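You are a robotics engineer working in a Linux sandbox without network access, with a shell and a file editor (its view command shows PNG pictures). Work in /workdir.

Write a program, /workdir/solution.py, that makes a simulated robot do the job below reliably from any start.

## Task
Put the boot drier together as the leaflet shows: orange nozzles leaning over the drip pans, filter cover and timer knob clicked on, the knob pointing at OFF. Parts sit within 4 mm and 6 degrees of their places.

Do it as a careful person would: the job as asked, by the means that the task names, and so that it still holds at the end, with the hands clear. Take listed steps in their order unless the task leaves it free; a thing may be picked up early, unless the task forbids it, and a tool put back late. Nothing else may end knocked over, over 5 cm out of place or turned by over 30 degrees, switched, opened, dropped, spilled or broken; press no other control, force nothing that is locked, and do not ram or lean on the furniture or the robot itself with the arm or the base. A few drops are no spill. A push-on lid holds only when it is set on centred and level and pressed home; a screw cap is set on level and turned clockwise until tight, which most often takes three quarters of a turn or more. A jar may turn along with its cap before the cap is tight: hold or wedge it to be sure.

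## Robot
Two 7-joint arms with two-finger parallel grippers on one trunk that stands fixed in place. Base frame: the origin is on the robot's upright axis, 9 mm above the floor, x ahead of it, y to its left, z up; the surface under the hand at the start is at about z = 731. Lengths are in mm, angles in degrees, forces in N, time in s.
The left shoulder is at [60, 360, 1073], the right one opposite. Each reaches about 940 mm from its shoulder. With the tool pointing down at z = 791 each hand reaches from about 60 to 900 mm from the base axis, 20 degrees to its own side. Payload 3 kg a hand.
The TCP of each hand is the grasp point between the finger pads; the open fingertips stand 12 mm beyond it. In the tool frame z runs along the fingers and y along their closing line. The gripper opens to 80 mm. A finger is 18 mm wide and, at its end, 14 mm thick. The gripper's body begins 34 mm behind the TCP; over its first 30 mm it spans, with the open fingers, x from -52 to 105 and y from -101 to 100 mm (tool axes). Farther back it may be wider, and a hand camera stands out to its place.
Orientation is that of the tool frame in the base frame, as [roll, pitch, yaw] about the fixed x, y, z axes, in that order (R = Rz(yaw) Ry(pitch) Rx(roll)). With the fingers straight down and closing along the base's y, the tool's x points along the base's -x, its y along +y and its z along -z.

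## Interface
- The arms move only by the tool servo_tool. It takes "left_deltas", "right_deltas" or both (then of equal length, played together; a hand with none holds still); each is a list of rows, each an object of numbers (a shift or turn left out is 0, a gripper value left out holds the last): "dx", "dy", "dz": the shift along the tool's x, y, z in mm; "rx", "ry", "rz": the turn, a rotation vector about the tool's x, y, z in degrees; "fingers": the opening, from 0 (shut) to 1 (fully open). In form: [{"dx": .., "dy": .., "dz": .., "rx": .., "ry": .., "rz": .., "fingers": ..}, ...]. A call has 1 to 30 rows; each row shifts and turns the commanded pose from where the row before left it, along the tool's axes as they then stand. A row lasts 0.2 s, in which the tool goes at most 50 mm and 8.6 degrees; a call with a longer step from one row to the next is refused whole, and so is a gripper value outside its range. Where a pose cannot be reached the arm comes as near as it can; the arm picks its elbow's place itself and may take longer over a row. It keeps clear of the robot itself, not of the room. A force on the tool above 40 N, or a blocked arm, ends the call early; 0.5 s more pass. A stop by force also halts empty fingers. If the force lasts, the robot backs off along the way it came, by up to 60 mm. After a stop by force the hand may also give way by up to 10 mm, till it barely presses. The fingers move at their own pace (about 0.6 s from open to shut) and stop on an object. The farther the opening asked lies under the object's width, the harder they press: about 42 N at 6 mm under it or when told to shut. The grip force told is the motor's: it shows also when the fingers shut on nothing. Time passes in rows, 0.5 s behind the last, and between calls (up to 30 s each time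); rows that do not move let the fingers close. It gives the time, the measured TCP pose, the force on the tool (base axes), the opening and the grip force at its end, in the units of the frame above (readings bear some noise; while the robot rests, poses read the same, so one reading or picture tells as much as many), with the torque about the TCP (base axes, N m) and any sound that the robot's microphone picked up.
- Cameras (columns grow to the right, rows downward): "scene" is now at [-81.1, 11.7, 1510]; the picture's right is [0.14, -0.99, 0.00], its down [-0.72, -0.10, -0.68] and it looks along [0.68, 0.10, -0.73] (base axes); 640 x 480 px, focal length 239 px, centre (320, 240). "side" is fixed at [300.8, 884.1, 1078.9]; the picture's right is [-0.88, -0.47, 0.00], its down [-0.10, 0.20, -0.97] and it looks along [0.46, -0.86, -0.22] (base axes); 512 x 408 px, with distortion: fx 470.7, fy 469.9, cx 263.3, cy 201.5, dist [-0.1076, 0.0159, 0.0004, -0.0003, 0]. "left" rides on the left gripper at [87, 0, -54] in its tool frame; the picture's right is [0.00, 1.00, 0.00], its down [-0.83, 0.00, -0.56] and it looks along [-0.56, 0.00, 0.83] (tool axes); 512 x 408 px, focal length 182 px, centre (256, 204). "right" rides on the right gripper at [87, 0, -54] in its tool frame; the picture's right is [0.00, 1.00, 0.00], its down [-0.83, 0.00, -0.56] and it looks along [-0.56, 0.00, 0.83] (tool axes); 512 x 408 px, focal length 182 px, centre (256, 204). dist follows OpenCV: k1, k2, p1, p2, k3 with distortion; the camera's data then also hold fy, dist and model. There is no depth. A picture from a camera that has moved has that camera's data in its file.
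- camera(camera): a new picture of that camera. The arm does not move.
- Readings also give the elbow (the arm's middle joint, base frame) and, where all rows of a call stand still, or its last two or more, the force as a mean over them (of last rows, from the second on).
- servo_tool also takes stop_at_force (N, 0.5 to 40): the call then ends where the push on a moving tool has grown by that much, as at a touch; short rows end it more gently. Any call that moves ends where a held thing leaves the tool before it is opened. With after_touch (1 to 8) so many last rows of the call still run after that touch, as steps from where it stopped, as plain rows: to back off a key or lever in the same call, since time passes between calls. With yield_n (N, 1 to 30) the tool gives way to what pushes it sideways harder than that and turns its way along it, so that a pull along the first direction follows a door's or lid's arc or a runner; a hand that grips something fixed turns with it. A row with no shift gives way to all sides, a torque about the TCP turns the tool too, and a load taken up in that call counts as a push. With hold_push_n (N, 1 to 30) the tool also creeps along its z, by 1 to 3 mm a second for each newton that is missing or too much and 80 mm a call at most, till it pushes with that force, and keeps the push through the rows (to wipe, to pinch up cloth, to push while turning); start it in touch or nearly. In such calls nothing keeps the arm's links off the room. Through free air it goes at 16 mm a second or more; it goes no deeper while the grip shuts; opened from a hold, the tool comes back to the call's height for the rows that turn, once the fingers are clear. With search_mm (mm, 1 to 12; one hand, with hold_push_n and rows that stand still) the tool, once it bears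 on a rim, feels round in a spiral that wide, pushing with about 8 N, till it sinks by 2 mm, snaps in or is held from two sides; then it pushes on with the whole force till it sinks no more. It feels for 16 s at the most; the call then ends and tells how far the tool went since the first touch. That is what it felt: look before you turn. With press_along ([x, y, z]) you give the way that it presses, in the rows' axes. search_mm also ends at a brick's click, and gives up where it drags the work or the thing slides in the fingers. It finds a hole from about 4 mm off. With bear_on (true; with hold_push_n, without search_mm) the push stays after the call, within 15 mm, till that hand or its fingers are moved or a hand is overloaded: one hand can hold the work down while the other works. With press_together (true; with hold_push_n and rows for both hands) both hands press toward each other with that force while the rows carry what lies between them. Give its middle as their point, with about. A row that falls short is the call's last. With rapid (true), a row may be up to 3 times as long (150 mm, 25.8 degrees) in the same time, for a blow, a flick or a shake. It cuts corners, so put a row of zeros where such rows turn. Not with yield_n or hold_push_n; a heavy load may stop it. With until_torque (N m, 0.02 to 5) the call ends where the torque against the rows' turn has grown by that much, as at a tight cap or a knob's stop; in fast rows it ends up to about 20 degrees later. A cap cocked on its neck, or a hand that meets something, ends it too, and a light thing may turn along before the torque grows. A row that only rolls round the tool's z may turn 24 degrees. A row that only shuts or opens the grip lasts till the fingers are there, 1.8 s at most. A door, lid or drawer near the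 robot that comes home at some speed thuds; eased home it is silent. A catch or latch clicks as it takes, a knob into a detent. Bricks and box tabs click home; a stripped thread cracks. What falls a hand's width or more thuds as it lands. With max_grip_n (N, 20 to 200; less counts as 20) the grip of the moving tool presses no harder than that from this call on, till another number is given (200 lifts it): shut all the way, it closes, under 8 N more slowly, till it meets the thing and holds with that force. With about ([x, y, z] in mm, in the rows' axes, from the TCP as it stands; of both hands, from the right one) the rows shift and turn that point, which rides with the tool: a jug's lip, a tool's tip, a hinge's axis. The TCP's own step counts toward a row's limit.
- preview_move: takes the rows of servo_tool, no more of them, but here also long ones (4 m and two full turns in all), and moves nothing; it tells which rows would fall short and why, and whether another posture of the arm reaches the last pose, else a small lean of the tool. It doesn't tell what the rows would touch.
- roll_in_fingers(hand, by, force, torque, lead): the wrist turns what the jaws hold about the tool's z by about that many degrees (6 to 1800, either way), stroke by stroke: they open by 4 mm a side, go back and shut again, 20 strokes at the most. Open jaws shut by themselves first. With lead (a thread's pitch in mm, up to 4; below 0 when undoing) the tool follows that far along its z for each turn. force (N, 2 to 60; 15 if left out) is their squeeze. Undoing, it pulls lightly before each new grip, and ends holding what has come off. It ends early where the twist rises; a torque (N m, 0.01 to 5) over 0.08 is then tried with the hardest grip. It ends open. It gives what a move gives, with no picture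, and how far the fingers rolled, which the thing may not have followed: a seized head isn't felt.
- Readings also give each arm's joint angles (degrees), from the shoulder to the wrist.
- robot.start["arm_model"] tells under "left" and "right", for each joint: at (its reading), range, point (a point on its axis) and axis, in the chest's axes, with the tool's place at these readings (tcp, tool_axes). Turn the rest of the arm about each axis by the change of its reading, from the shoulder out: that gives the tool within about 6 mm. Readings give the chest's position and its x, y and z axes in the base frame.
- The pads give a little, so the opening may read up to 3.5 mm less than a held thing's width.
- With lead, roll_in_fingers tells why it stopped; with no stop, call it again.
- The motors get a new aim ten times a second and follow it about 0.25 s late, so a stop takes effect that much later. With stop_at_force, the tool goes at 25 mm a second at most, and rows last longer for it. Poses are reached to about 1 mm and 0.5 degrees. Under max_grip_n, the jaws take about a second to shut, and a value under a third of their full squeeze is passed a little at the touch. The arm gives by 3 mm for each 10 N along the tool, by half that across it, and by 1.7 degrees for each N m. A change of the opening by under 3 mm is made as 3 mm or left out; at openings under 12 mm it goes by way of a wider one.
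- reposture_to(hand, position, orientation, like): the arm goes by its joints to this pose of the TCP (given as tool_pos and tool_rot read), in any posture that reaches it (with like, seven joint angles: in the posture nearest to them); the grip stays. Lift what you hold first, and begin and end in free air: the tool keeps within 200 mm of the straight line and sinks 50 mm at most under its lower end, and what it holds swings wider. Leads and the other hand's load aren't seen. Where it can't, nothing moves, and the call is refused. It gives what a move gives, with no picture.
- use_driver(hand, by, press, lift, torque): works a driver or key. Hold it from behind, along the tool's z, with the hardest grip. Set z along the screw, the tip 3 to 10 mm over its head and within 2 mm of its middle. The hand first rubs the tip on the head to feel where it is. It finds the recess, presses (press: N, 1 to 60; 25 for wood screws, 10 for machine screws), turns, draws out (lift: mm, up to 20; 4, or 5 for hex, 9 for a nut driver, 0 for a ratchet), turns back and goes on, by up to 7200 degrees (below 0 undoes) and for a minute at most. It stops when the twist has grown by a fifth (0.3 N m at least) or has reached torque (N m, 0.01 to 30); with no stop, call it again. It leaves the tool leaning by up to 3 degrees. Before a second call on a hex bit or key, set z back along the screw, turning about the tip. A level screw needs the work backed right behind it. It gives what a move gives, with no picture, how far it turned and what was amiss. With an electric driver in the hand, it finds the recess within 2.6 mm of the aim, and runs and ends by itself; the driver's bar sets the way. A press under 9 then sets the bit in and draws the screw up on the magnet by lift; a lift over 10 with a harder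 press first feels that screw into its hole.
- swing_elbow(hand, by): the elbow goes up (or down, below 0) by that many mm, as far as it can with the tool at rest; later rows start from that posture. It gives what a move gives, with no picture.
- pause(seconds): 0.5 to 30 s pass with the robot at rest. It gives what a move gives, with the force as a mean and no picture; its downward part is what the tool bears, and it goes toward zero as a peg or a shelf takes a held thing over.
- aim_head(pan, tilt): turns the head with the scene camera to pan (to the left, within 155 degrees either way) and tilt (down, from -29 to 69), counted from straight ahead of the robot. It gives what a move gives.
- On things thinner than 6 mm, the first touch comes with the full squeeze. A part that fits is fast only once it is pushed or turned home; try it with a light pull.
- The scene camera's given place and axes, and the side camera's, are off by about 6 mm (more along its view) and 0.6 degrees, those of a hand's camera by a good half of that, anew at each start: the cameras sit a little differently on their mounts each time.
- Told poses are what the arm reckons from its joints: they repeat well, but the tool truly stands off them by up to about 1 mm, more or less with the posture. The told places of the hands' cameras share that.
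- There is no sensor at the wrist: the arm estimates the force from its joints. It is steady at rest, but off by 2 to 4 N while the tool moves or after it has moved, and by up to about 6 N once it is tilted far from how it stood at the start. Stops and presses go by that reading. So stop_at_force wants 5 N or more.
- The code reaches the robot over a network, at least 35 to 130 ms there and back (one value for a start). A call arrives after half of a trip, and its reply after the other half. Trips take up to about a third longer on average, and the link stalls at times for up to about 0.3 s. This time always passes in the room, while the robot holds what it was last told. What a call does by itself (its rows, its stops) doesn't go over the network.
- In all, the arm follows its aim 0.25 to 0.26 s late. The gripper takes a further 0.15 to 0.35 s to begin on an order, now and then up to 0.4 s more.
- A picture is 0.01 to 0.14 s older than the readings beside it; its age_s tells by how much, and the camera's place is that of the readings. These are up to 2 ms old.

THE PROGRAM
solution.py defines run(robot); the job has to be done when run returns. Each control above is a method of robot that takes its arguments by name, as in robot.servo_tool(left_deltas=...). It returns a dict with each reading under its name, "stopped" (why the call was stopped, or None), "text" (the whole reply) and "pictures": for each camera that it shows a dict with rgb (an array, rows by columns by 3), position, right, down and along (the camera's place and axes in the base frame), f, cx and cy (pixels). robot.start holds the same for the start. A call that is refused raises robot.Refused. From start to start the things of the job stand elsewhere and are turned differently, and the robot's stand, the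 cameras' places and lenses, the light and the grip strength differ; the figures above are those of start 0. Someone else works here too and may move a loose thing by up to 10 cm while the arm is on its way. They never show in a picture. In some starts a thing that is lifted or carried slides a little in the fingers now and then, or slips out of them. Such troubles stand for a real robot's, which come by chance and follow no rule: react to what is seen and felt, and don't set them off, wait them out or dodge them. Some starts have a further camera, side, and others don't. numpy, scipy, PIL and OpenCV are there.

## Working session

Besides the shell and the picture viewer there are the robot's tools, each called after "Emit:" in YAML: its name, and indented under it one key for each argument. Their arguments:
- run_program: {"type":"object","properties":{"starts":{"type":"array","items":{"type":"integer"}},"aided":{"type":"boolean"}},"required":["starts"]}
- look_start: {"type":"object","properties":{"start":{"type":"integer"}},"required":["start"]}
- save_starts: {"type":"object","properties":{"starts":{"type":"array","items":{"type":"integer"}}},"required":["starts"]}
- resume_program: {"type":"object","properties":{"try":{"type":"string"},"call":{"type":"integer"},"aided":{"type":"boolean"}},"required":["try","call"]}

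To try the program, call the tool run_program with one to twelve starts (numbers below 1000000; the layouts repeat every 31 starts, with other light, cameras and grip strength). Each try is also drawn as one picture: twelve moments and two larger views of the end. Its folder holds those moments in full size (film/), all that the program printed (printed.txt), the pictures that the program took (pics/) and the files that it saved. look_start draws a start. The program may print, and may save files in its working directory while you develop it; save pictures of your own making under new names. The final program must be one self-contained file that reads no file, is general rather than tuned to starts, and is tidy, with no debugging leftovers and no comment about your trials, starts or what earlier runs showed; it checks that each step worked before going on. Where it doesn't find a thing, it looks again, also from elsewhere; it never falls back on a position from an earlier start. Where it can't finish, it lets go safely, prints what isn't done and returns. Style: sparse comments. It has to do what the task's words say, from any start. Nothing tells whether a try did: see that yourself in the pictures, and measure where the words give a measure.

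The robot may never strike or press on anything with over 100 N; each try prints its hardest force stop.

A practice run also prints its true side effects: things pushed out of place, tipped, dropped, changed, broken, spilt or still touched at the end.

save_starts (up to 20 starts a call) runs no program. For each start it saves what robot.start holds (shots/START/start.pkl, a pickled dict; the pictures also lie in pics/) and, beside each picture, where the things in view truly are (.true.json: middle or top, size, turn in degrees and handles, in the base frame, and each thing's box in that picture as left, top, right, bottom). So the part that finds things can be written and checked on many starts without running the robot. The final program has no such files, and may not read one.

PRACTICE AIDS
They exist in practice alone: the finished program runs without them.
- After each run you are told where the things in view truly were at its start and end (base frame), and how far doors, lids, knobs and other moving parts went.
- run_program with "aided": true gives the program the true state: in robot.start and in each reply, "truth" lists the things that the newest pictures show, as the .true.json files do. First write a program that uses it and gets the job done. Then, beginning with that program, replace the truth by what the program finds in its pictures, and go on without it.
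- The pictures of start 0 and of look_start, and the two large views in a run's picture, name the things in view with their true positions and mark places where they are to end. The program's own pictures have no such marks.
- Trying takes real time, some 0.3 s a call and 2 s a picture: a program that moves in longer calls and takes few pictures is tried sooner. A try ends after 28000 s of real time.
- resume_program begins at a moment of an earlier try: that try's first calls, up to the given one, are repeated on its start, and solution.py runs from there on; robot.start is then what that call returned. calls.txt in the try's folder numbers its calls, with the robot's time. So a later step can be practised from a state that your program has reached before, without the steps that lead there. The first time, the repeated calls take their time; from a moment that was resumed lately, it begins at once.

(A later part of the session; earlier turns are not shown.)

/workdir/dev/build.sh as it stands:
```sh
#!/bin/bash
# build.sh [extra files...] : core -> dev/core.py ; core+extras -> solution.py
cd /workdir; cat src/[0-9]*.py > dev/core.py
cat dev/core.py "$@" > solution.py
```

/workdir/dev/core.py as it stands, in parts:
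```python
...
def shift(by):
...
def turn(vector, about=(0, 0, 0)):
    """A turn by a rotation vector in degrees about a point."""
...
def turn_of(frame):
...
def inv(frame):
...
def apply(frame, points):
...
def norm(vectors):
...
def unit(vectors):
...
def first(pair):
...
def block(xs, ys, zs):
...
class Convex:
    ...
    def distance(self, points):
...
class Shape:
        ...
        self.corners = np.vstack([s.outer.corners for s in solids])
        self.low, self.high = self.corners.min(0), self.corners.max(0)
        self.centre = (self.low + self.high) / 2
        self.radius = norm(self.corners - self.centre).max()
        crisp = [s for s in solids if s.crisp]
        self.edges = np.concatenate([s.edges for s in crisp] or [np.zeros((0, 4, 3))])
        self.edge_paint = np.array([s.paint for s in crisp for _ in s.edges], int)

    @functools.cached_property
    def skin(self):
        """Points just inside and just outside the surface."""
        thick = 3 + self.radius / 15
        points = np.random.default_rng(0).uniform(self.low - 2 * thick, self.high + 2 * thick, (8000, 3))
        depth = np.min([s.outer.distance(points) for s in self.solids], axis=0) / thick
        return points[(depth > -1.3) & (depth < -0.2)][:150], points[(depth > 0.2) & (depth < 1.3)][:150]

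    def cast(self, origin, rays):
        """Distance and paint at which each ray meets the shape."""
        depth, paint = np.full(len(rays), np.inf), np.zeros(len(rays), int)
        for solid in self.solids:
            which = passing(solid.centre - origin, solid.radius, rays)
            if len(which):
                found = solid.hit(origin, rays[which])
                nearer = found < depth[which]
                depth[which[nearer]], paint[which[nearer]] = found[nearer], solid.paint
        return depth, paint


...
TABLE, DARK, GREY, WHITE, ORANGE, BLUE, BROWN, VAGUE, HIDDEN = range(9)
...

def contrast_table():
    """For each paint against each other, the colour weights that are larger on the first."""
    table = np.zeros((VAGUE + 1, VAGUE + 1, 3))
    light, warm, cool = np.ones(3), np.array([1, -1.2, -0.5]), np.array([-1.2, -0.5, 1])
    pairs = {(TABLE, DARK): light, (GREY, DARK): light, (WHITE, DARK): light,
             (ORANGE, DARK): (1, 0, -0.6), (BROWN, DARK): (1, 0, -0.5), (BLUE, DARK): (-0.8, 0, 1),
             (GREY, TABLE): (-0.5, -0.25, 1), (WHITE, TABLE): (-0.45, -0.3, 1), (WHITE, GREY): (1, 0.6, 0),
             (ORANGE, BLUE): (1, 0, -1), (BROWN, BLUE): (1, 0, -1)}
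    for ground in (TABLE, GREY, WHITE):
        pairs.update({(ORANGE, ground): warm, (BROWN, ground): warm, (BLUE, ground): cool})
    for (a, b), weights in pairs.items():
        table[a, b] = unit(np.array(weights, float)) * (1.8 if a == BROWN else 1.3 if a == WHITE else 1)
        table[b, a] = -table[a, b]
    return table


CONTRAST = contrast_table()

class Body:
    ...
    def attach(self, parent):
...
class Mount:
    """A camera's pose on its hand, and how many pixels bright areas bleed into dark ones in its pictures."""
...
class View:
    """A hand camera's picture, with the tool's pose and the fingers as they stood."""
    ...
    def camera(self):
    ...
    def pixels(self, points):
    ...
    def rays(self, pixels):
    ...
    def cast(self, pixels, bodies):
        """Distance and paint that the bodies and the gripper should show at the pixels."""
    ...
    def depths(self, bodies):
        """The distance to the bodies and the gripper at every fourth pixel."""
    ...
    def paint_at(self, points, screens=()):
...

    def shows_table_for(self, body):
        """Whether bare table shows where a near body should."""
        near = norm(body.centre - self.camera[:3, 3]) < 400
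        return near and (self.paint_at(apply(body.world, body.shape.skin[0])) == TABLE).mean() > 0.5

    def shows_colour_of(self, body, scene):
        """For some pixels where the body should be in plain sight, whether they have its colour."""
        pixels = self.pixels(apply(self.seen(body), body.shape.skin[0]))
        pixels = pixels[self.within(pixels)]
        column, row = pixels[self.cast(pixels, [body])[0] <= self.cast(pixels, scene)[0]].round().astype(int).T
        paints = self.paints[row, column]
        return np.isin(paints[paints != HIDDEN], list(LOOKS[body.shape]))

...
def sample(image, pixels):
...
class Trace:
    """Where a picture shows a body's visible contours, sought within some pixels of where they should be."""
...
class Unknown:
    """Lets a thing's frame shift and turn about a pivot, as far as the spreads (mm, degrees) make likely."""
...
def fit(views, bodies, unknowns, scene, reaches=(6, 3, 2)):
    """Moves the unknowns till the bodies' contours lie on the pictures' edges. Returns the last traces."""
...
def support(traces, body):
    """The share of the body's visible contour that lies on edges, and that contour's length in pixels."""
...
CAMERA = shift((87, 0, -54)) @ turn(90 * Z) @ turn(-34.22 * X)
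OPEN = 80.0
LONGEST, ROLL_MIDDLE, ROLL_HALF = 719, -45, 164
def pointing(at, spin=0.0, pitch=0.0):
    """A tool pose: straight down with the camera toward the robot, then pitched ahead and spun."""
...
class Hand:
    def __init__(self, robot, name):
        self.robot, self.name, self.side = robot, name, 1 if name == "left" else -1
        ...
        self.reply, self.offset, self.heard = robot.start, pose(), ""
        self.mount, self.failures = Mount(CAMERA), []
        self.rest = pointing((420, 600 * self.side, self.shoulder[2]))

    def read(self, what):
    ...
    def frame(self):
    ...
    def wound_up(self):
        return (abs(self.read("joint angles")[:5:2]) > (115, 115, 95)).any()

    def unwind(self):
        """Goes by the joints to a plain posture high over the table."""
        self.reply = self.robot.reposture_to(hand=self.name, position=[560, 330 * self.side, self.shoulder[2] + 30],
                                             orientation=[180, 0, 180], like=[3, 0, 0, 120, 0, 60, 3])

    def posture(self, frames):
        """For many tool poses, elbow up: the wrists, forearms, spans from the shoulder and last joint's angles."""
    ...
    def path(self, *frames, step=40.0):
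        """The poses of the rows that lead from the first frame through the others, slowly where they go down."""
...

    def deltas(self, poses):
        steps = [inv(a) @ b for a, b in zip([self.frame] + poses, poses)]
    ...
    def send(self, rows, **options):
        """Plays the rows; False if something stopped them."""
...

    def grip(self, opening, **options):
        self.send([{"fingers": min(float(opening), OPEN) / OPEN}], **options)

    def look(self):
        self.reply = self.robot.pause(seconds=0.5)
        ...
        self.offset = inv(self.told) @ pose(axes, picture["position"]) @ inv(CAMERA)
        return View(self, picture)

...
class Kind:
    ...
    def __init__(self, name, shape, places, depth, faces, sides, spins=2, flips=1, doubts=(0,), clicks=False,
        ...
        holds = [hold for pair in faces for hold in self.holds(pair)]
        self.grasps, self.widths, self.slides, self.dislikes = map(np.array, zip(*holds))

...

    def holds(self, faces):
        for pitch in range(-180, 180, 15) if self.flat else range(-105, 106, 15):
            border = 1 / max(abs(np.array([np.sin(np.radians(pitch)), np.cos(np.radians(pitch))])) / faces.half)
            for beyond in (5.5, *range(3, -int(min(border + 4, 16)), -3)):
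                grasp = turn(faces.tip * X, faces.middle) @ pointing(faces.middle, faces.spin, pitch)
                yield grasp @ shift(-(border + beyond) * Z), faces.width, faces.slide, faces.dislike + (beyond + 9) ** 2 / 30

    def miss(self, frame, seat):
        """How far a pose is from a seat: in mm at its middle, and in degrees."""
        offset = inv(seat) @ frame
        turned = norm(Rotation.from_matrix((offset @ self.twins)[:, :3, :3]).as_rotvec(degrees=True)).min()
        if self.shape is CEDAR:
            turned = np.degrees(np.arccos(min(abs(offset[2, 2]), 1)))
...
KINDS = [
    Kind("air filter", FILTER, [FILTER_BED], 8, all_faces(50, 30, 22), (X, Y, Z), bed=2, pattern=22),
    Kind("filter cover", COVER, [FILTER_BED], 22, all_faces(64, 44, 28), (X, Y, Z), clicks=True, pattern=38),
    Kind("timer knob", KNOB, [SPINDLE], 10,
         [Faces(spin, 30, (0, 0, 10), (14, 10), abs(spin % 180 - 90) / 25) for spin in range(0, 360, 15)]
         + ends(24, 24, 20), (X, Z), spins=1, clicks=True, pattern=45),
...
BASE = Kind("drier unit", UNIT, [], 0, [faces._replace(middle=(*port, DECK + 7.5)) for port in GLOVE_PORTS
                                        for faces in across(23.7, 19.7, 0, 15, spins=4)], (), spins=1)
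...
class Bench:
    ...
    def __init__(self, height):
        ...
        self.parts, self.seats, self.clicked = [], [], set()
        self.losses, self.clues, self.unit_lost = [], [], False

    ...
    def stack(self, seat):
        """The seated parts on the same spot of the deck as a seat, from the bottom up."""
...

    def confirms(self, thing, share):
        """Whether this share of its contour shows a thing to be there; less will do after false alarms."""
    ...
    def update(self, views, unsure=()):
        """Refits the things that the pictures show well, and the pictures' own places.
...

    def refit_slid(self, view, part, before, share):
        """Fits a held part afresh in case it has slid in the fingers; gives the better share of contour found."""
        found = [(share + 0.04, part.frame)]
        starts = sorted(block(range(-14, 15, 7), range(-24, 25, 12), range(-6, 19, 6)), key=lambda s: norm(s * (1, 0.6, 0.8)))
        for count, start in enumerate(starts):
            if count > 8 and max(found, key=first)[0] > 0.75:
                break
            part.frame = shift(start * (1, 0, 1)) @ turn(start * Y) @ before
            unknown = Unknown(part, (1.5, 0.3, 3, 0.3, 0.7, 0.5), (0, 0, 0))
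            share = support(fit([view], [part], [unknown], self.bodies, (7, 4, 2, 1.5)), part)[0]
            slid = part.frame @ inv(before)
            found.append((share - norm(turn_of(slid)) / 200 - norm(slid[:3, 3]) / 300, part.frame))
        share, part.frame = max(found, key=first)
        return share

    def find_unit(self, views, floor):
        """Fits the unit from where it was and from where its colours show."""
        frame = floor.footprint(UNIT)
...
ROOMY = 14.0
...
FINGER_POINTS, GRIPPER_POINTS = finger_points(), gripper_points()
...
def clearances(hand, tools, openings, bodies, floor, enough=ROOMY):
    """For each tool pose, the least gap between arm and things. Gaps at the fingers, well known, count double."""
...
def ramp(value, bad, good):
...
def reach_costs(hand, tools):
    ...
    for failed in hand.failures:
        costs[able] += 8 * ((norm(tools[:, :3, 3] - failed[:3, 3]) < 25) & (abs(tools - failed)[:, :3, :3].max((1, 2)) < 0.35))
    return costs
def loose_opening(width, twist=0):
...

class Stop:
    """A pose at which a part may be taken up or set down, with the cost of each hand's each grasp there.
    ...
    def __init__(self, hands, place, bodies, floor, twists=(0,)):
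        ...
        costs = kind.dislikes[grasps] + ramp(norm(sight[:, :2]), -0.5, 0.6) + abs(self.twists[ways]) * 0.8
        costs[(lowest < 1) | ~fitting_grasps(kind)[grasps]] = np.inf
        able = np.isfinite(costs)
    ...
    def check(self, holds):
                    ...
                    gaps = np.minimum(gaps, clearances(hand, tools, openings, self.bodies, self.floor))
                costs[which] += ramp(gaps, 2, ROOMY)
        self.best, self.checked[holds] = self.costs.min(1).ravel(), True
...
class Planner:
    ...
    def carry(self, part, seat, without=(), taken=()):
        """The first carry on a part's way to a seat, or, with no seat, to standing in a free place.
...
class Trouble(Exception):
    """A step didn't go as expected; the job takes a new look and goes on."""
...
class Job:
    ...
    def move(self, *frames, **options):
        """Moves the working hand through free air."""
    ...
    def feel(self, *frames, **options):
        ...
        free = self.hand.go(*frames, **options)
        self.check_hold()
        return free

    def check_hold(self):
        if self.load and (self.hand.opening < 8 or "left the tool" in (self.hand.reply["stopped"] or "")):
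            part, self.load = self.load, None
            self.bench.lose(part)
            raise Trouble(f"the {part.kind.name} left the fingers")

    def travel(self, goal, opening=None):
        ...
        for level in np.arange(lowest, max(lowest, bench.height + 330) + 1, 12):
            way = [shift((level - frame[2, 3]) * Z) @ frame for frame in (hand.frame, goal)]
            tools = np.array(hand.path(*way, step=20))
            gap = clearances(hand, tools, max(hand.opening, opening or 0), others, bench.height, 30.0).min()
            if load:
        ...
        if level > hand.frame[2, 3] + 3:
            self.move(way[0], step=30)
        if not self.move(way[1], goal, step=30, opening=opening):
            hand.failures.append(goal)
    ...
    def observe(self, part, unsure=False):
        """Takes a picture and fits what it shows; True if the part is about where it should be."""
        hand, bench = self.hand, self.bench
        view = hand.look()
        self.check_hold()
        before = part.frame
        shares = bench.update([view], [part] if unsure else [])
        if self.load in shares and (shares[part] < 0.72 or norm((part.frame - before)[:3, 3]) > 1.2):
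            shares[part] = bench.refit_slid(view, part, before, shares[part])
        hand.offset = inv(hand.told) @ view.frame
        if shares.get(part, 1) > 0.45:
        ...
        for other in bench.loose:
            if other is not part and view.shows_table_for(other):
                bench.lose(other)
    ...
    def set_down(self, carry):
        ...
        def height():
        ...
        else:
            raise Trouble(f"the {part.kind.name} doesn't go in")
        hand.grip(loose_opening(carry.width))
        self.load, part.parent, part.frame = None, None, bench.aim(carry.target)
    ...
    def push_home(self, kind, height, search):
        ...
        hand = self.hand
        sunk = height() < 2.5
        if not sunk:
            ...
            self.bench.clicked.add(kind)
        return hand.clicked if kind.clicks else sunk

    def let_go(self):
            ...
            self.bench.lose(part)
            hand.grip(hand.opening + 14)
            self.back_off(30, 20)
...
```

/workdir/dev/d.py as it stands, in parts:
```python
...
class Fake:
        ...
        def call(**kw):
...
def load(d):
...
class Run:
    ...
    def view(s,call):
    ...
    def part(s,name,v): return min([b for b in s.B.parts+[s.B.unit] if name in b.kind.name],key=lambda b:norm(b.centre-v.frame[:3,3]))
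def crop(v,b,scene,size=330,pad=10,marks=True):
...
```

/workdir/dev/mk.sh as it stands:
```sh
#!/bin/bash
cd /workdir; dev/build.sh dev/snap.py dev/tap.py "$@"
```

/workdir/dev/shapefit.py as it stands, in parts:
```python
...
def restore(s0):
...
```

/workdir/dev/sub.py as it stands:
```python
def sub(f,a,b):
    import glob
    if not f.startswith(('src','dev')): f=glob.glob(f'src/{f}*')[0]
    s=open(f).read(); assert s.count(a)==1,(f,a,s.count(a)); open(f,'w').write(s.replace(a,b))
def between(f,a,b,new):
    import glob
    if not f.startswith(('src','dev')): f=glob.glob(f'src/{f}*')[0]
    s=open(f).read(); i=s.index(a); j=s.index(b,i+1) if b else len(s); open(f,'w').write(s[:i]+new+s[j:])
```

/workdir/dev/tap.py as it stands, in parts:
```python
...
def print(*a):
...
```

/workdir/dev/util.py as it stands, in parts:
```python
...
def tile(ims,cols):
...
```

```bash
cd /workdir && export OMP_NUM_THREADS=1 && cat > /tmp/e.py <<'E'
import sys; sys.path.insert(0,'dev')
from sub import *
between('30','def contrast_table','CONTRAST = ','''def contrast_table():
    """For each paint against each other, the colour weights that are larger on the first."""
    table = np.zeros((VAGUE + 1, VAGUE + 1, 3))
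    pairs = {(GREY, TABLE): (-0.44, -0.22, 0.87), (WHITE, TABLE): (-0.7, -0.2, 1.1), (WHITE, GREY): (1.6, 0.3, -1.5),
             (ORANGE, TABLE): (0.62, -0.72, -0.32), (BROWN, TABLE): (1.2, -1.6, 0), (BLUE, DARK): (-0.62, 0, 0.78)}
    pairs.update({(paint, DARK): (0.58, 0.58, 0.58) for paint in (TABLE, GREY, WHITE)})
    pairs.update({(BLUE, ground): (-0.72, -0.25, 0.65) for ground in (TABLE, GREY, WHITE)})
    for ground in (DARK, GREY, WHITE, BLUE):
        pairs.update({(ORANGE, ground): (0.75, -0.2, -0.63), (BROWN, ground): (1.3, -0.3, -1.15)})
    for (a, b), weights in pairs.items():
        table[a, b], table[b, a] = weights, np.negative(weights)
    return table


''')
between('50','    def refit_slid','    def find_unit','''    def refit_slid(self, view, part, before, share):
        """Fits a held part afresh in case it has slid in the fingers; gives the better share of contour found."""
        found, usual = [(share + 0.04, part.frame)], Trace(view, part, self.bodies, 1).length.sum()
        starts = block(range(-14, 15, 7), range(-24, 25, 12), range(-6, 19, 6))
        for count, start in enumerate(sorted(starts, key=lambda start: norm(start * (1, 0.6, 0.8)))):
            if count > 8 and max(found, key=first)[0] > 0.7:
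                break
            part.frame = shift(start * (1, 0, 1)) @ turn(start * Y) @ before
            unknown = Unknown(part, (1.5, 0.3, 3, 0.3, 0.7, 0.5), (0, 0, 0))
            share, length = support(fit([view], [part], [unknown], self.bodies, (7, 4, 2, 1.5)), part)
            slid = part.frame @ inv(before)
            unlikely = norm(turn_of(slid)) / 100 + norm(slid[:3, 3]) / 200 + view.share_of_table(part)
            found.append((share * min(1.1 * length / max(usual, 1), 1) - unlikely, part.frame))
        share, part.frame = max(found, key=first)
        return share

''')
between('30','    def shows_table_for','    def shows_colour_of','''    def share_of_table(self, body):
        """How much bare table shows where the body should."""
        return (self.paint_at(apply(body.world, body.shape.skin[0])) == TABLE).mean()

''')
sub('70',"if other is not part and view.shows_table_for(other):","if other is not part and norm(other.centre - view.camera[:3, 3]) < 400 and view.share_of_table(other) > 0.5:")
E
python /tmp/e.py; dev/mk.sh; (python dev/t33.py fi > /tmp/a.txt & python dev/t33.py pa > /tmp/b.txt; wait); cat /tmp/a.txt /tmp/b.txt
```

```text
fi 50 | e 0.5 1.2 a 0.4 bad 1 no 1 | e 0.6 1.8 a 1.3 bad 3 no 1 | e 0.7 1.5 a 1.3 bad 3 no 1 | e 1.3 3.1 a 10.2 bad 25 no 1
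016_120:41 0/0/0 016_120:44 7/12/1
pa 74 | e 0.6 2.9 a 1.5 bad 7 no 0 | e 0.5 3.0 a 1.6 bad 8 no 0 | e 0.6 3.1 a 1.6 bad 8 no 0 | e 0.8 3.1 a 4.8 bad 17 no 0
016_112:168 3/2/1 016_112:172 3/1/1 016_112:175 4/1/1 016_112:191 3/1/1 016_112:198 4/1/1 016_120:345 3/2/1 016_99:200 4/2/1
```

```bash
cd /workdir && export OMP_NUM_THREADS=1 && cat > dev/pw.py <<'E'
from d import *
# re-observe from the pre state of an earlier call of the same carry: run call[:refcall]
ims=[]
for a in sys.argv[1:]:
    if '_' in a: R=Run(a); continue
    c,*r=map(int,a.split(':')); restore(R.J,R.S[(r or [c])[0]-2,'pre']); ref=R.J.load.frame; restore(R.J,R.S[c-2,'pre']); p=R.J.load; p.frame=ref
    v=R.view(c); ims.append(crop(v,p,R.B.bodies)); R.f.i=c-2; ok=R.J.observe(p); ims.append(crop(v,p,R.B.bodies))
    print(c,ok,(p.frame@inv(ref))[:3,3],turn_of(p.frame@inv(ref)),[(apply(inv(v.frame),t['centre'])-apply(ref,p.shape.centre),t['tilt']) for t in v.truth or [] if t['name']==p.kind.name and norm(t['centre']-p.centre)<40])
cv2.imwrite('pics/k.png',tile(ims,min(4,len(ims))))
E
python dev/pw.py 016_120 41:37 44:37 016_112 168 191
```

```text
41 False [0. 0. 0.] [0. 0. 0.] [(array([-1.3 ,  1.18, -0.9 ]), 0)]
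44 True [-14.98  -0.02  -3.84] [-0.02 11.92 -0.07] [(array([-0.61,  1.  , -0.78]), 24)]
168 True [-3.91  0.04  2.62] [-0.01  1.54  0.02] [(array([-2.58, -0.4 ,  1.43]), 0)]
191 True [-3.35 -0.    0.68] [-0.03  1.08 -0.61] [(array([-2.22,  0.9 ,  0.02]), 0)]
```

View /workdir/pics/k.png

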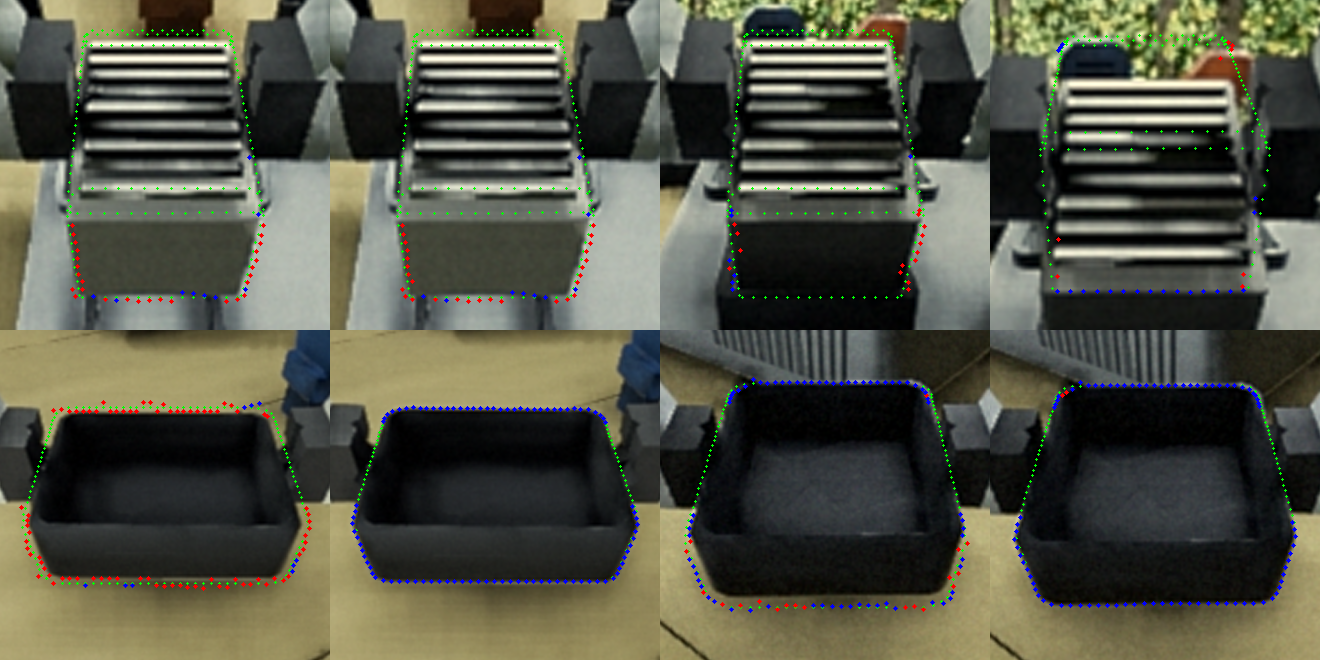

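```bash
cd /workdir && export OMP_NUM_THREADS=1 && cat > dev/t34.py <<'E'
from d import *
res=collections.defaultdict(list)
def grain(v):
    l=np.log(v.rgb.mean(2)+15); g=cv2.GaussianBlur(l,(0,0),1)-cv2.GaussianBlur(l,(0,0),2.5); return np.tanh(g/0.05)
for d in sorted(glob.glob('runs/01[56]*')):
    R=Run(d); prev=None
    for (c,tag) in sorted(R.S)[:400]:
        if tag!='pre' or (c+2,'post') not in R.S: continue
        restore(R.J,R.S[c,'pre']); p=R.J.load; h=R.J.hand
        if not p: prev=None; continue
        v=R.view(c+2); g=grain(v); T=[t for t in v.truth or [] if t['name']==p.kind.name and norm(t['centre']-p.centre)<60]
        if not T: continue
        tc=np.r_[apply(inv(h.frame),T[0]['centre']),T[0]['tilt']/2]
        if prev is None:
            px=np.mgrid[0:512:2,0:408:2].reshape(2,-1).T.astype(float); dep=v.cast(px,[p])[0]; m=dep<v.cast(px,[])[0]; px=px[m]; P=v.rays(px)*dep[m,None]
        elif norm(tc-tc0)<1.8:
            a=sample(prev,px[None])[0]; down=-v.camera[2,:3]
            res[p.kind.name].append([np.corrcoef(a,sample(g,v.pixels(P+s*down)[None])[0])[0,1] for s in (0,1.5,3,5,8,12)])
        prev=g; tc0=tc
for k,x in res.items(): x=np.array(x); print(k,len(x),np.percentile(x[:,0],[0,10,50]),x[:,1:].max(0))
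E
python dev/t34.py
```

```text
air filter 31 [0.33 0.58 0.75] [0.7  0.46 0.35 0.1  0.18]
filter cover 124 [0.26 0.71 0.85] [0.75 0.56 0.36 0.23 0.14]
timer knob 26 [0.26 0.28 0.6 ] [0.45 0.34 0.23 0.16 0.1 ]
cedar block 25 [0.18 0.32 0.52] [0.42 0.36 0.29 0.26 0.2 ]
drip pan 52 [0.43 0.53 0.67] [0.69 0.55 0.39 0.22 0.22]
glove duct 52 [0.42 0.61 0.74] [0.65 0.49 0.49 0.44 0.29]
glove paddle 50 [0.39 0.5  0.73] [0.77 0.61 0.51 0.37 0.49]
boot duct 51 [0.44 0.52 0.69] [0.63 0.49 0.44 0.44 0.35]
boot nozzle 57 [0.34 0.52 0.71] [0.82 0.51 0.36 0.22 0.22]
```

```bash
cd /workdir && export OMP_NUM_THREADS=1 && python - <<'E'
import pickle,glob,numpy as np
for d in sorted(glob.glob('runs/01[56]*')):
    L=pickle.load(open(d+'/log.pkl','rb')); n=0
    for h in ('left','right'):
        J=np.array([r[h+'_joint angles'] for _,_,r in L]); P=np.array([r[h+'_tool_pos'] for _,_,r in L]); w=(abs(J[:,:5:2])>(115,115,95)).any(1)
        for i in np.flatnonzero(w[1:]&~w[:-1])[:2]+1: print(d[9:],h[0],i,P[i-1].astype(int),J[i-1,:5].astype(int),'->',P[i].astype(int),J[i,:5].astype(int))
E
```

```text
Traceback (most recent call last):
  File "<stdin>", line 5, in <module>
KeyError: 'left_joint angles'
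```

View /workdir/pics/all_scene1.png

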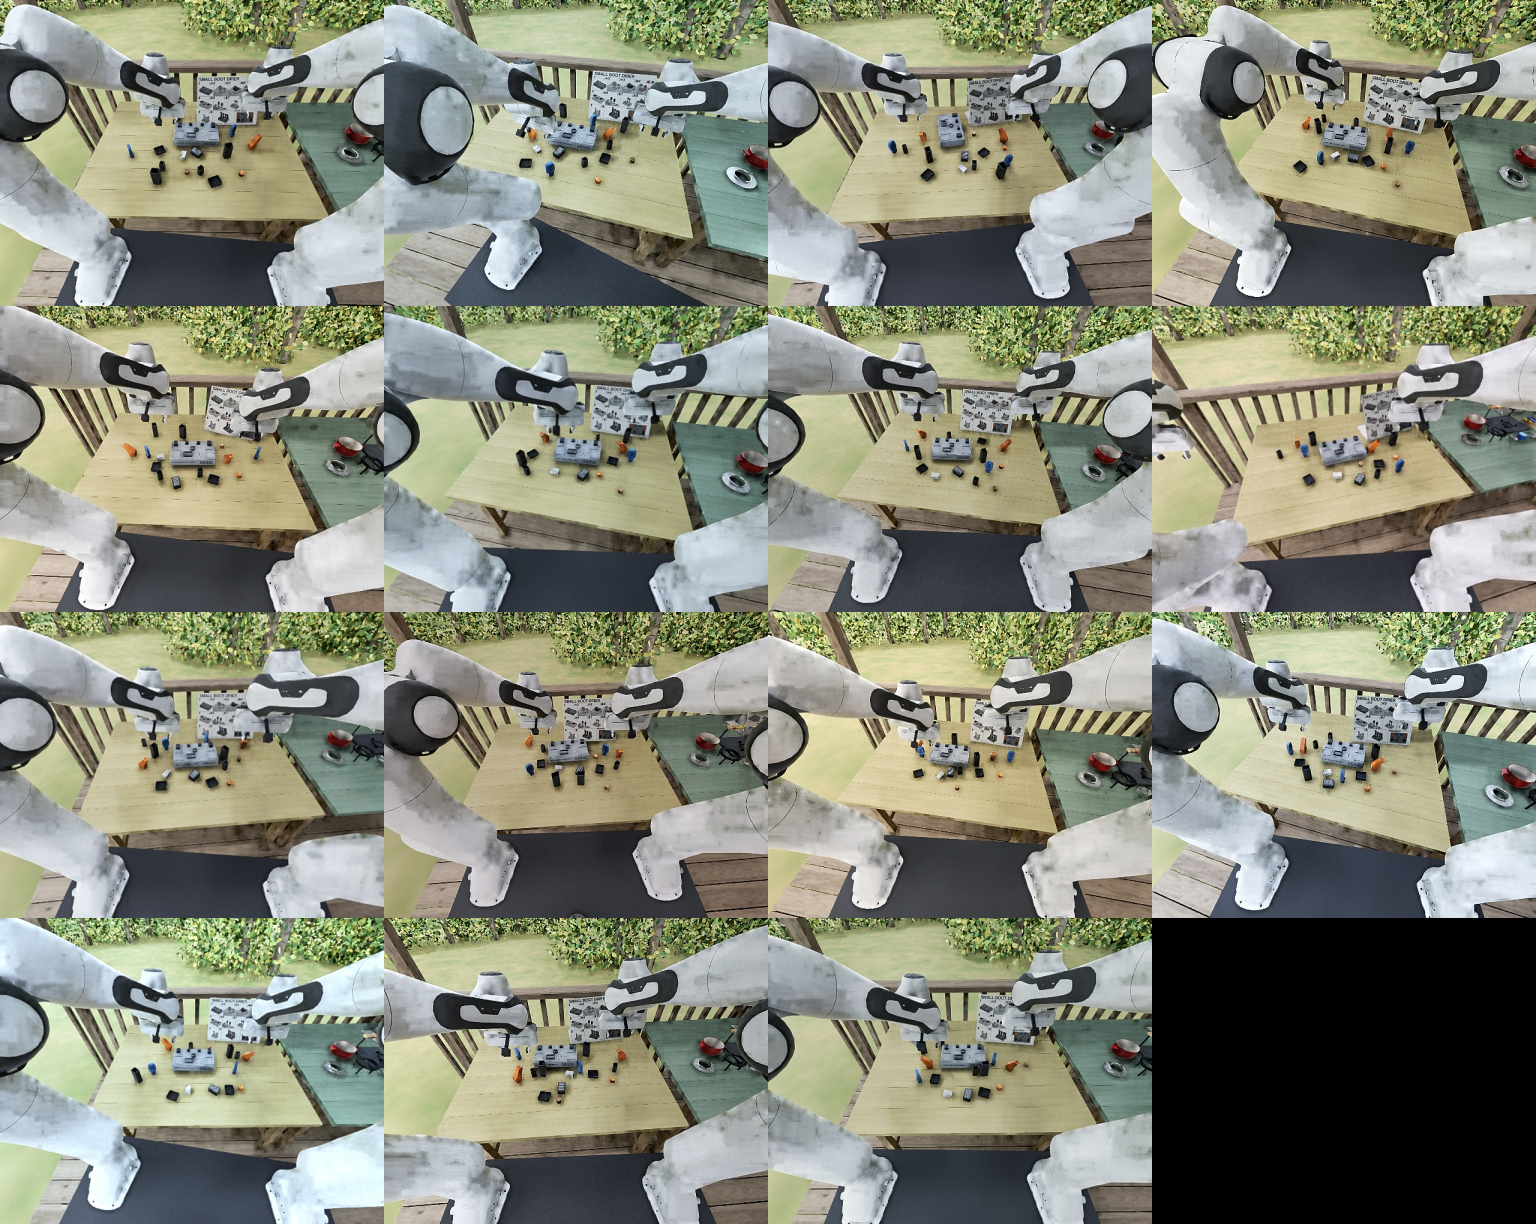

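```bash
cd /workdir && export OMP_NUM_THREADS=1 && cat > dev/wound.py <<'E'
import pickle,glob,numpy as np,sys
for d in sorted(sum((glob.glob(f'runs/{a}*') for a in sys.argv[1:]),[])):
    L=pickle.load(open(d+'/log.pkl','rb')); I=[i for i,(n,_,r) in enumerate(L) if n!='camera']
    for h in ('left','right'):
        J=np.array([L[i][2][h+'_joint angles'] for i in I]); P=np.array([L[i][2][h+'_tool_pos'] for i in I]); w=(abs(J[:,:5:2])>(115,115,95)).any(1)
        for i in np.flatnonzero(w[1:]&~w[:-1])[:2]+1: print(d[9:],h[0],I[i],P[i-1].astype(int),J[i-1,:5].astype(int),'->',P[i].astype(int),J[i,:5].astype(int))
E
python dev/wound.py 015 016
```

```text
start11 r 275 [ 720   26 1075] [  6  57  56  46 -44] -> [ 418 -598 1073] [-139   50  118  136  -43]
start11 r 393 [ 419 -599 1073] [-79 -27  42 138  20] -> [ 596 -301  897] [-112  -28  118  127   36]
start7 l 323 [ 840  137 1074] [-21  42  48  85 -69] -> [ 418  598 1075] [-148   40  122  137  -35]
start7 r 183 [ 727  -61 1073] [ 58  48 -58  66  41] -> [ 420 -599 1071] [  83   37 -123  137   33]
start101 r 260 [ 421 -599 1073] [ 38 -45 -61 136 -40] -> [ 826 -174  976] [ 161  -57 -122   69  -60]
start101 r 456 [ 419 -598 1075] [ 26 -35 -53 137 -29] -> [ 670 -125 1008] [ 147  -42 -111   96  -42]
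start106 l 127 [ 599  103 1075] [-42  29  79 106 -30] -> [ 419  601 1073] [-147   40  122  137  -35]
start106 r 128 [ 419 -599 1074] [ 25 -34 -52 137 -29] -> [ 631 -220 1002] [ 125  -36 -102  112  -40]
start107 l 218 [ 418  597 1074] [ -8 -22 -23 139 -10] -> [ 320 -140 1072] [163 -37 -87 112 -39]
start107 l 223 [ 560  330 1102] [  4  -9   0 124   0] -> [ 345 -141 1102] [163 -34 -88 107 -36]
start107 r 217 [ 861  -65 1075] [ 44  53 -43  58  34] -> [ 418 -601 1074] [  78   42 -121  137   37]
start108 r 234 [480 -80 961] [-66  -9  99 134  13] -> [480 -80 835] [-92 -28 129 133  41]
start111 l 153 [ 753    0 1074] [ -4  49  56  66 -51] -> [ 419  598 1075] [-147   40  122  137  -35]
start112 l 537 [ 752  238 1074] [-29  45  61  73 -38] -> [ 419  599 1072] [-139   50  117  136  -44]
start120 l 234 [ 463 -198 1074] [ -7  27  64 113  10] -> [ 420  600 1073] [-147   40  121  136  -35]
start120 r 525 [ 420 -599 1074] [ 30 -38 -56 137 -33] -> [726 -94 978] [ 157  -58 -115   75  -36]
start99 l 290 [ 419  599 1072] [ 24 -33 -52 138 -28] -> [645 414 905] [ 111  -40 -117  117  -28]
start99 l 300 [645 416 964] [ 107  -35 -110  116  -22] -> [818  84 965] [163 -78 -96  62 -86]
```

```bash
cd /workdir && export OMP_NUM_THREADS=1 && cat > /tmp/e.py <<'E'
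import sys; sys.path.insert(0,'dev')
from sub import *
sub('30','''    def shows_colour_of(''','''    @functools.cached_property
    def grain(self):
        light = np.log(self.rgb.mean(2) + 15)
        return np.tanh(20 * (cv2.GaussianBlur(light, (0, 0), 1) - cv2.GaussianBlur(light, (0, 0), 2.5)))

    def likeness(self, earlier, body):
        """How much a held body looks as it did in an earlier picture, whatever the light."""
        inside = (self.depths([body]) < self.depths([])).repeat(4, 0).repeat(4, 1)
        return unit(self.grain[inside]) @ unit(earlier.grain[inside])

    def shows_colour_of(''')
sub('40',"self.mount, self.failures = Mount(CAMERA), []\n        self.rest = pointing((420, 600 * self.side, self.shoulder[2]))",
 "self.mount, self.view, self.failures = Mount(CAMERA), None, []\n        self.rest = pointing((520, 750 * self.side, self.shoulder[2]))")
sub('40','''        return (abs(self.read("joint angles")[:5:2]) > (115, 115, 95)).any()''','''        joints = self.read("joint angles")
        return (abs(joints[:5:2]) > (115, 115, 95)).any() or joints[3] < 15''')
sub('40',"position=[560, 330 * self.side, self.shoulder[2] + 30]","position=[650, 330 * self.side, self.shoulder[2] + 30]")
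sub('40',"like=[3, 0, 0, 120, 0, 60, 3]","like=[3, 10, 0, 105, 0, 65, 3]")
sub('40','''    def deltas(self''','''    def sweep(self, start, end):
        """Poses along a level way, bent so that the arm neither folds up nor overstretches."""
        tools = np.array([start] + self.path(start, end, step=28))
        spans = self.posture(tools)[2]
        wanted = spans.clip(min(spans[0], spans[-1], 560), LONGEST - 8)
        for _ in range(3):
            wrists, _, spans, _ = self.posture(tools)
            tools[:, :2, 3] += unit(wrists - self.shoulder)[:, :2] * (wanted - spans)[:, None]
        return tools

    def deltas(self''')
between('40','    def grip(self','    def look','''    def grip(self, opening):
        """Opens or shuts the fingers, and waits till they have followed."""
        for _ in range(5):
            self.send([{"fingers": float(opening) / OPEN}])
            if self.opening > opening - 4 and (opening or self.read("grasp_force") > 10):
                break

''')
sub('40',"        return View(self, picture)","        self.view = View(self, picture)\n        return self.view")
sub('45',"self.grasps, self.widths, self.slides, self.dislikes = map","self.grasps, self.widths, self.slides, self.dislikes, self.twists = map")
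between('45','    def holds(self','    def miss','''    def holds(self, faces):
        """Grasps of two faces, each with how far askew it may come down and still turn the part straight."""
        for pitch in range(-180, 180, 15) if self.flat else range(-105, 106, 15):
            outward = abs(np.array([np.sin(np.radians(pitch)), np.cos(np.radians(pitch))]))
            border = 1 / max(outward / faces.half)
            grasp = turn(faces.tip * X, faces.middle) @ pointing(faces.middle, faces.spin, pitch)
            for beyond in (5.5, *range(3, -int(min(border + 4, 16)), -3)):
                overlap = faces.half[0] + 6 - (border + beyond) * outward[0]
                yield (grasp @ shift(-(border + beyond) * Z), faces.width, faces.slide,
                       faces.dislike + (beyond + 9) ** 2 / 30, 95 * overlap / faces.width)

''')
sub('60','''        costs[able] += 8 * ((norm(tools[:, :3, 3] - failed[:3, 3]) < 25) & (abs(tools - failed)[:, :3, :3].max((1, 2)) < 0.35))''',
'''        apart = abs(tools - failed)
        costs[able] += 8 * ((norm(apart[:, :2, 3]) < 30) & (apart[:, :3, :3].max((1, 2)) < 0.35))''')
between('60','@functools.cache\ndef fitting_grasps','class Stop','''@functools.cache
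def fitting_grasps(kind):
    """Which of a kind's grasps keep the gripper, but for its pads, off the part itself."""
    palm = GRIPPER_POINTS[norm(GRIPPER_POINTS) < 80] + 3 * Z

    def gap(grasp, opening):
        finger = FINGER_POINTS + opening / 2 * Y
        points = apply(grasp, np.vstack([finger, finger * (1, -1, 1), palm]))
        return min(solid.outer.distance(points).min() for solid in kind.shape.solids[:3])

    return np.array([gap(grasp, loose_opening(width)) > 1 and gap(grasp, width) > -1.2
                     for grasp, width in zip(kind.grasps, kind.widths)])


''')
sub('60',"costs[(lowest < 1) | ~fitting_grasps(kind)[grasps]] = np.inf","costs[(lowest < 1) | ~fitting_grasps(kind)[grasps] | (abs(self.twists[ways]) > kind.twists[grasps])] = np.inf")
sub('60','''                costs[which] += ramp(gaps, 2, ROOMY)''','''                if self.place.parent:
                    gaps = np.minimum(gaps, 2 * clearances(hand, tools, kind.widths[grasps], self.bodies, self.floor))
                costs[which] += ramp(gaps, 2, ROOMY)''')
sub('70','''            part, self.load = self.load, None
''','''            part, self.load = self.load, None
            self.hand.grip(max(self.hand.opening, 24))
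''')
between('70',"            way = [shift((level","            gap = clearances","            tools = hand.sweep(*[shift((level - frame[2, 3]) * Z) @ frame for frame in (hand.frame, goal)])\n")
sub('70',"self.move(way[0], step=30)","self.move(tools[0], step=30)")
sub('70',"self.move(way[1], goal, step=30, opening=opening)","self.move(*tools[1:], goal, opening=opening)")
sub('70',"        view = hand.look()\n","        earlier, view = hand.view, hand.look()\n")
between('70',"        if self.load in shares and","        hand.offset = inv",'''        if self.load in shares and (shares[part] < 0.72 or norm((part.frame - before)[:3, 3]) > 1.2):
            shares[part] = bench.refit_slid(view, part, before, max(shares[part], view.likeness(earlier, part) + 0.1))
''')
between('70',"        sunk = height() < 2.5","        self.check_hold()\n        if kind.clicks",'''        if height() > 2.5:
            hand.send([{}] * 3, hold_push_n=9, search_mm=search, press_along=hand.downward)
        for force, slack in ((15, 2), (29, 3.2)):
            if height() < max(kind.depth - 2, 7) and not hand.clicked and (kind.clicks or height() > slack):
                hand.send([{}] * 8, hold_push_n=force, press_along=hand.downward)
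''')
sub('70',"return hand.clicked if kind.clicks else sunk","return hand.clicked if kind.clicks else height() < 3.3 + kind.depth / 7")
sub('70',"            hand.grip(hand.opening + 14)","            hand.grip(loose_opening(hand.opening))")
sub('70','''        else:
            raise Trouble(f"the {part.kind.name} doesn't go in")''','''        else:
            bench.refused_at(carry.target)
            raise Trouble(f"the {part.kind.name} doesn't go in")''')
sub('50',"self.losses, self.clues, self.unit_lost = [], [], False","self.losses, self.clues, self.refusals, self.unit_lost = [], [], [], False")
sub('50','''    def confirms(self''','''    def refused_at(self, seat):
        """Where a part keeps failing to go in, the one under it has to be set in anew."""
        self.refusals.append(seat)
        for part in self.stack(seat) if self.refusals.count(seat) % 2 == 0 else []:
            part.attach(None)
            part.seat = None

    def confirms(self''')
E
python /tmp/e.py; dev/mk.sh; python - <<'E'
import sys; sys.path.insert(0,'/workdir/dev')
from d import *
for k in KINDS+[BASE]:
    f=fitting_grasps(k); print(k.name,[(w,int(f[k.widths==w].sum()),int((k.widths==w).sum())) for w in np.unique(k.widths).tolist()],k.twists.min())
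E
python dev/t33.py fi
```

```text
air filter [(22, 384, 384), (30, 186, 186), (50, 186, 186)] 0.95
filter cover [(28, 384, 384), (44, 192, 192), (64, 192, 192)] 0.7421875
timer knob [(20, 384, 384), (30, 4368, 4368)] 1.5833333333333333
cedar block [(26, 372, 372)] 1.8269230769230769
drip pan [(18, 384, 384), (54, 182, 182), (64, 182, 182)] 0.7421875
glove duct [(26, 120, 120), (30, 120, 120), (55, 120, 120)] 0.8636363636363636
glove paddle [(16.6, 120, 120), (30.0, 40, 99), (48.0, 104, 104)] 0.9895833333333334
boot duct [(34, 186, 237), (44, 190, 237)] 1.0795454545454546
boot nozzle [(31, 214, 240), (34, 143, 240), (44, 80, 234)] 1.0795454545454546
drier unit [(19.7, 76, 424), (23.7, 73, 400)] 2.0042194092827006
fi 50 | e 0.5 1.3 a 0.0 bad 0 no 0 | e 0.0 2.8 a 0.0 bad 5 no 0 | e 0.0 0.1 a 0.0 bad 0 no 0 | e 2.3 6.7 a 10.8 bad 38 no 0
```

```bash
cd /workdir && ls && wc -l src/*.py && cat dev/mk.sh dev/build.sh && cat dev/t19.py && cat dev/sub.py
```

```text
dev
old
pics
runs
shots
solution.py
src
start0
  193 src/10_geometry.py
   66 src/20_shapes.py
  275 src/30_fit.py
  170 src/35_seek.py
  134 src/40_arm.py
   95 src/45_kinds.py
  248 src/50_bench.py
  175 src/60_plan.py
  175 src/65_planner.py
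  310 src/70_job.py
 1841 total
#!/bin/bash
cd /workdir; dev/build.sh dev/snap.py dev/tap.py "$@"
#!/bin/bash
# build.sh [extra files...] : core -> dev/core.py ; core+extras -> solution.py
cd /workdir; cat src/[0-9]*.py > dev/core.py
cat dev/core.py "$@" > solution.py
from t12 import *
AB={'air filter':'fi','filter cover':'co','timer knob':'kn','cedar block':'ce','drip pan':'pa','glove duct':'gd','glove paddle':'gp','boot duct':'bd','boot nozzle':'no','drier unit':'UNIT'}
def play(B,hands,n=30):
    P=Planner(B,hands); line=[]
    for _ in range(n):
        if not B.empty: break
        c=P.next_move()
        if not c: line.append('STUCK '+B.empty[0].kind.name); break
        if c.target in B.seats: c.part.parent=B.unit; c.part.frame=c.target.frame; c.part.seat=c.target; line.append('%d'%(c.cost-15)+('t' if c.opening>c.width+12.1 else ''))
        else:
            line.append('[%s %d%s d%d]'%(AB[c.part.kind.name],c.cost-15,'t' if c.opening>c.width+12.1 else '',norm(c.part.centre-c.target.centre))); c.part.parent=c.part.seat=None; c.part.frame=c.target.world
    return line
if __name__=='__main__':
  for s in map(int,sys.argv[1:]):
    B,hands=truebench(s); t0=time.time(); print('%2d'%s,*play(B,hands),'%.0fs'%(time.time()-t0),flush=True)
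def sub(f,a,b):
    import glob
    if not f.startswith(('src','dev')): f=glob.glob(f'src/{f}*')[0]
    s=open(f).read(); assert s.count(a)==1,(f,a,s.count(a)); open(f,'w').write(s.replace(a,b))
def between(f,a,b,new):
    import glob
    if not f.startswith(('src','dev')): f=glob.glob(f'src/{f}*')[0]
    s=open(f).read(); i=s.index(a); j=s.index(b,i+1) if b else len(s); open(f,'w').write(s[:i]+new+s[j:])
```

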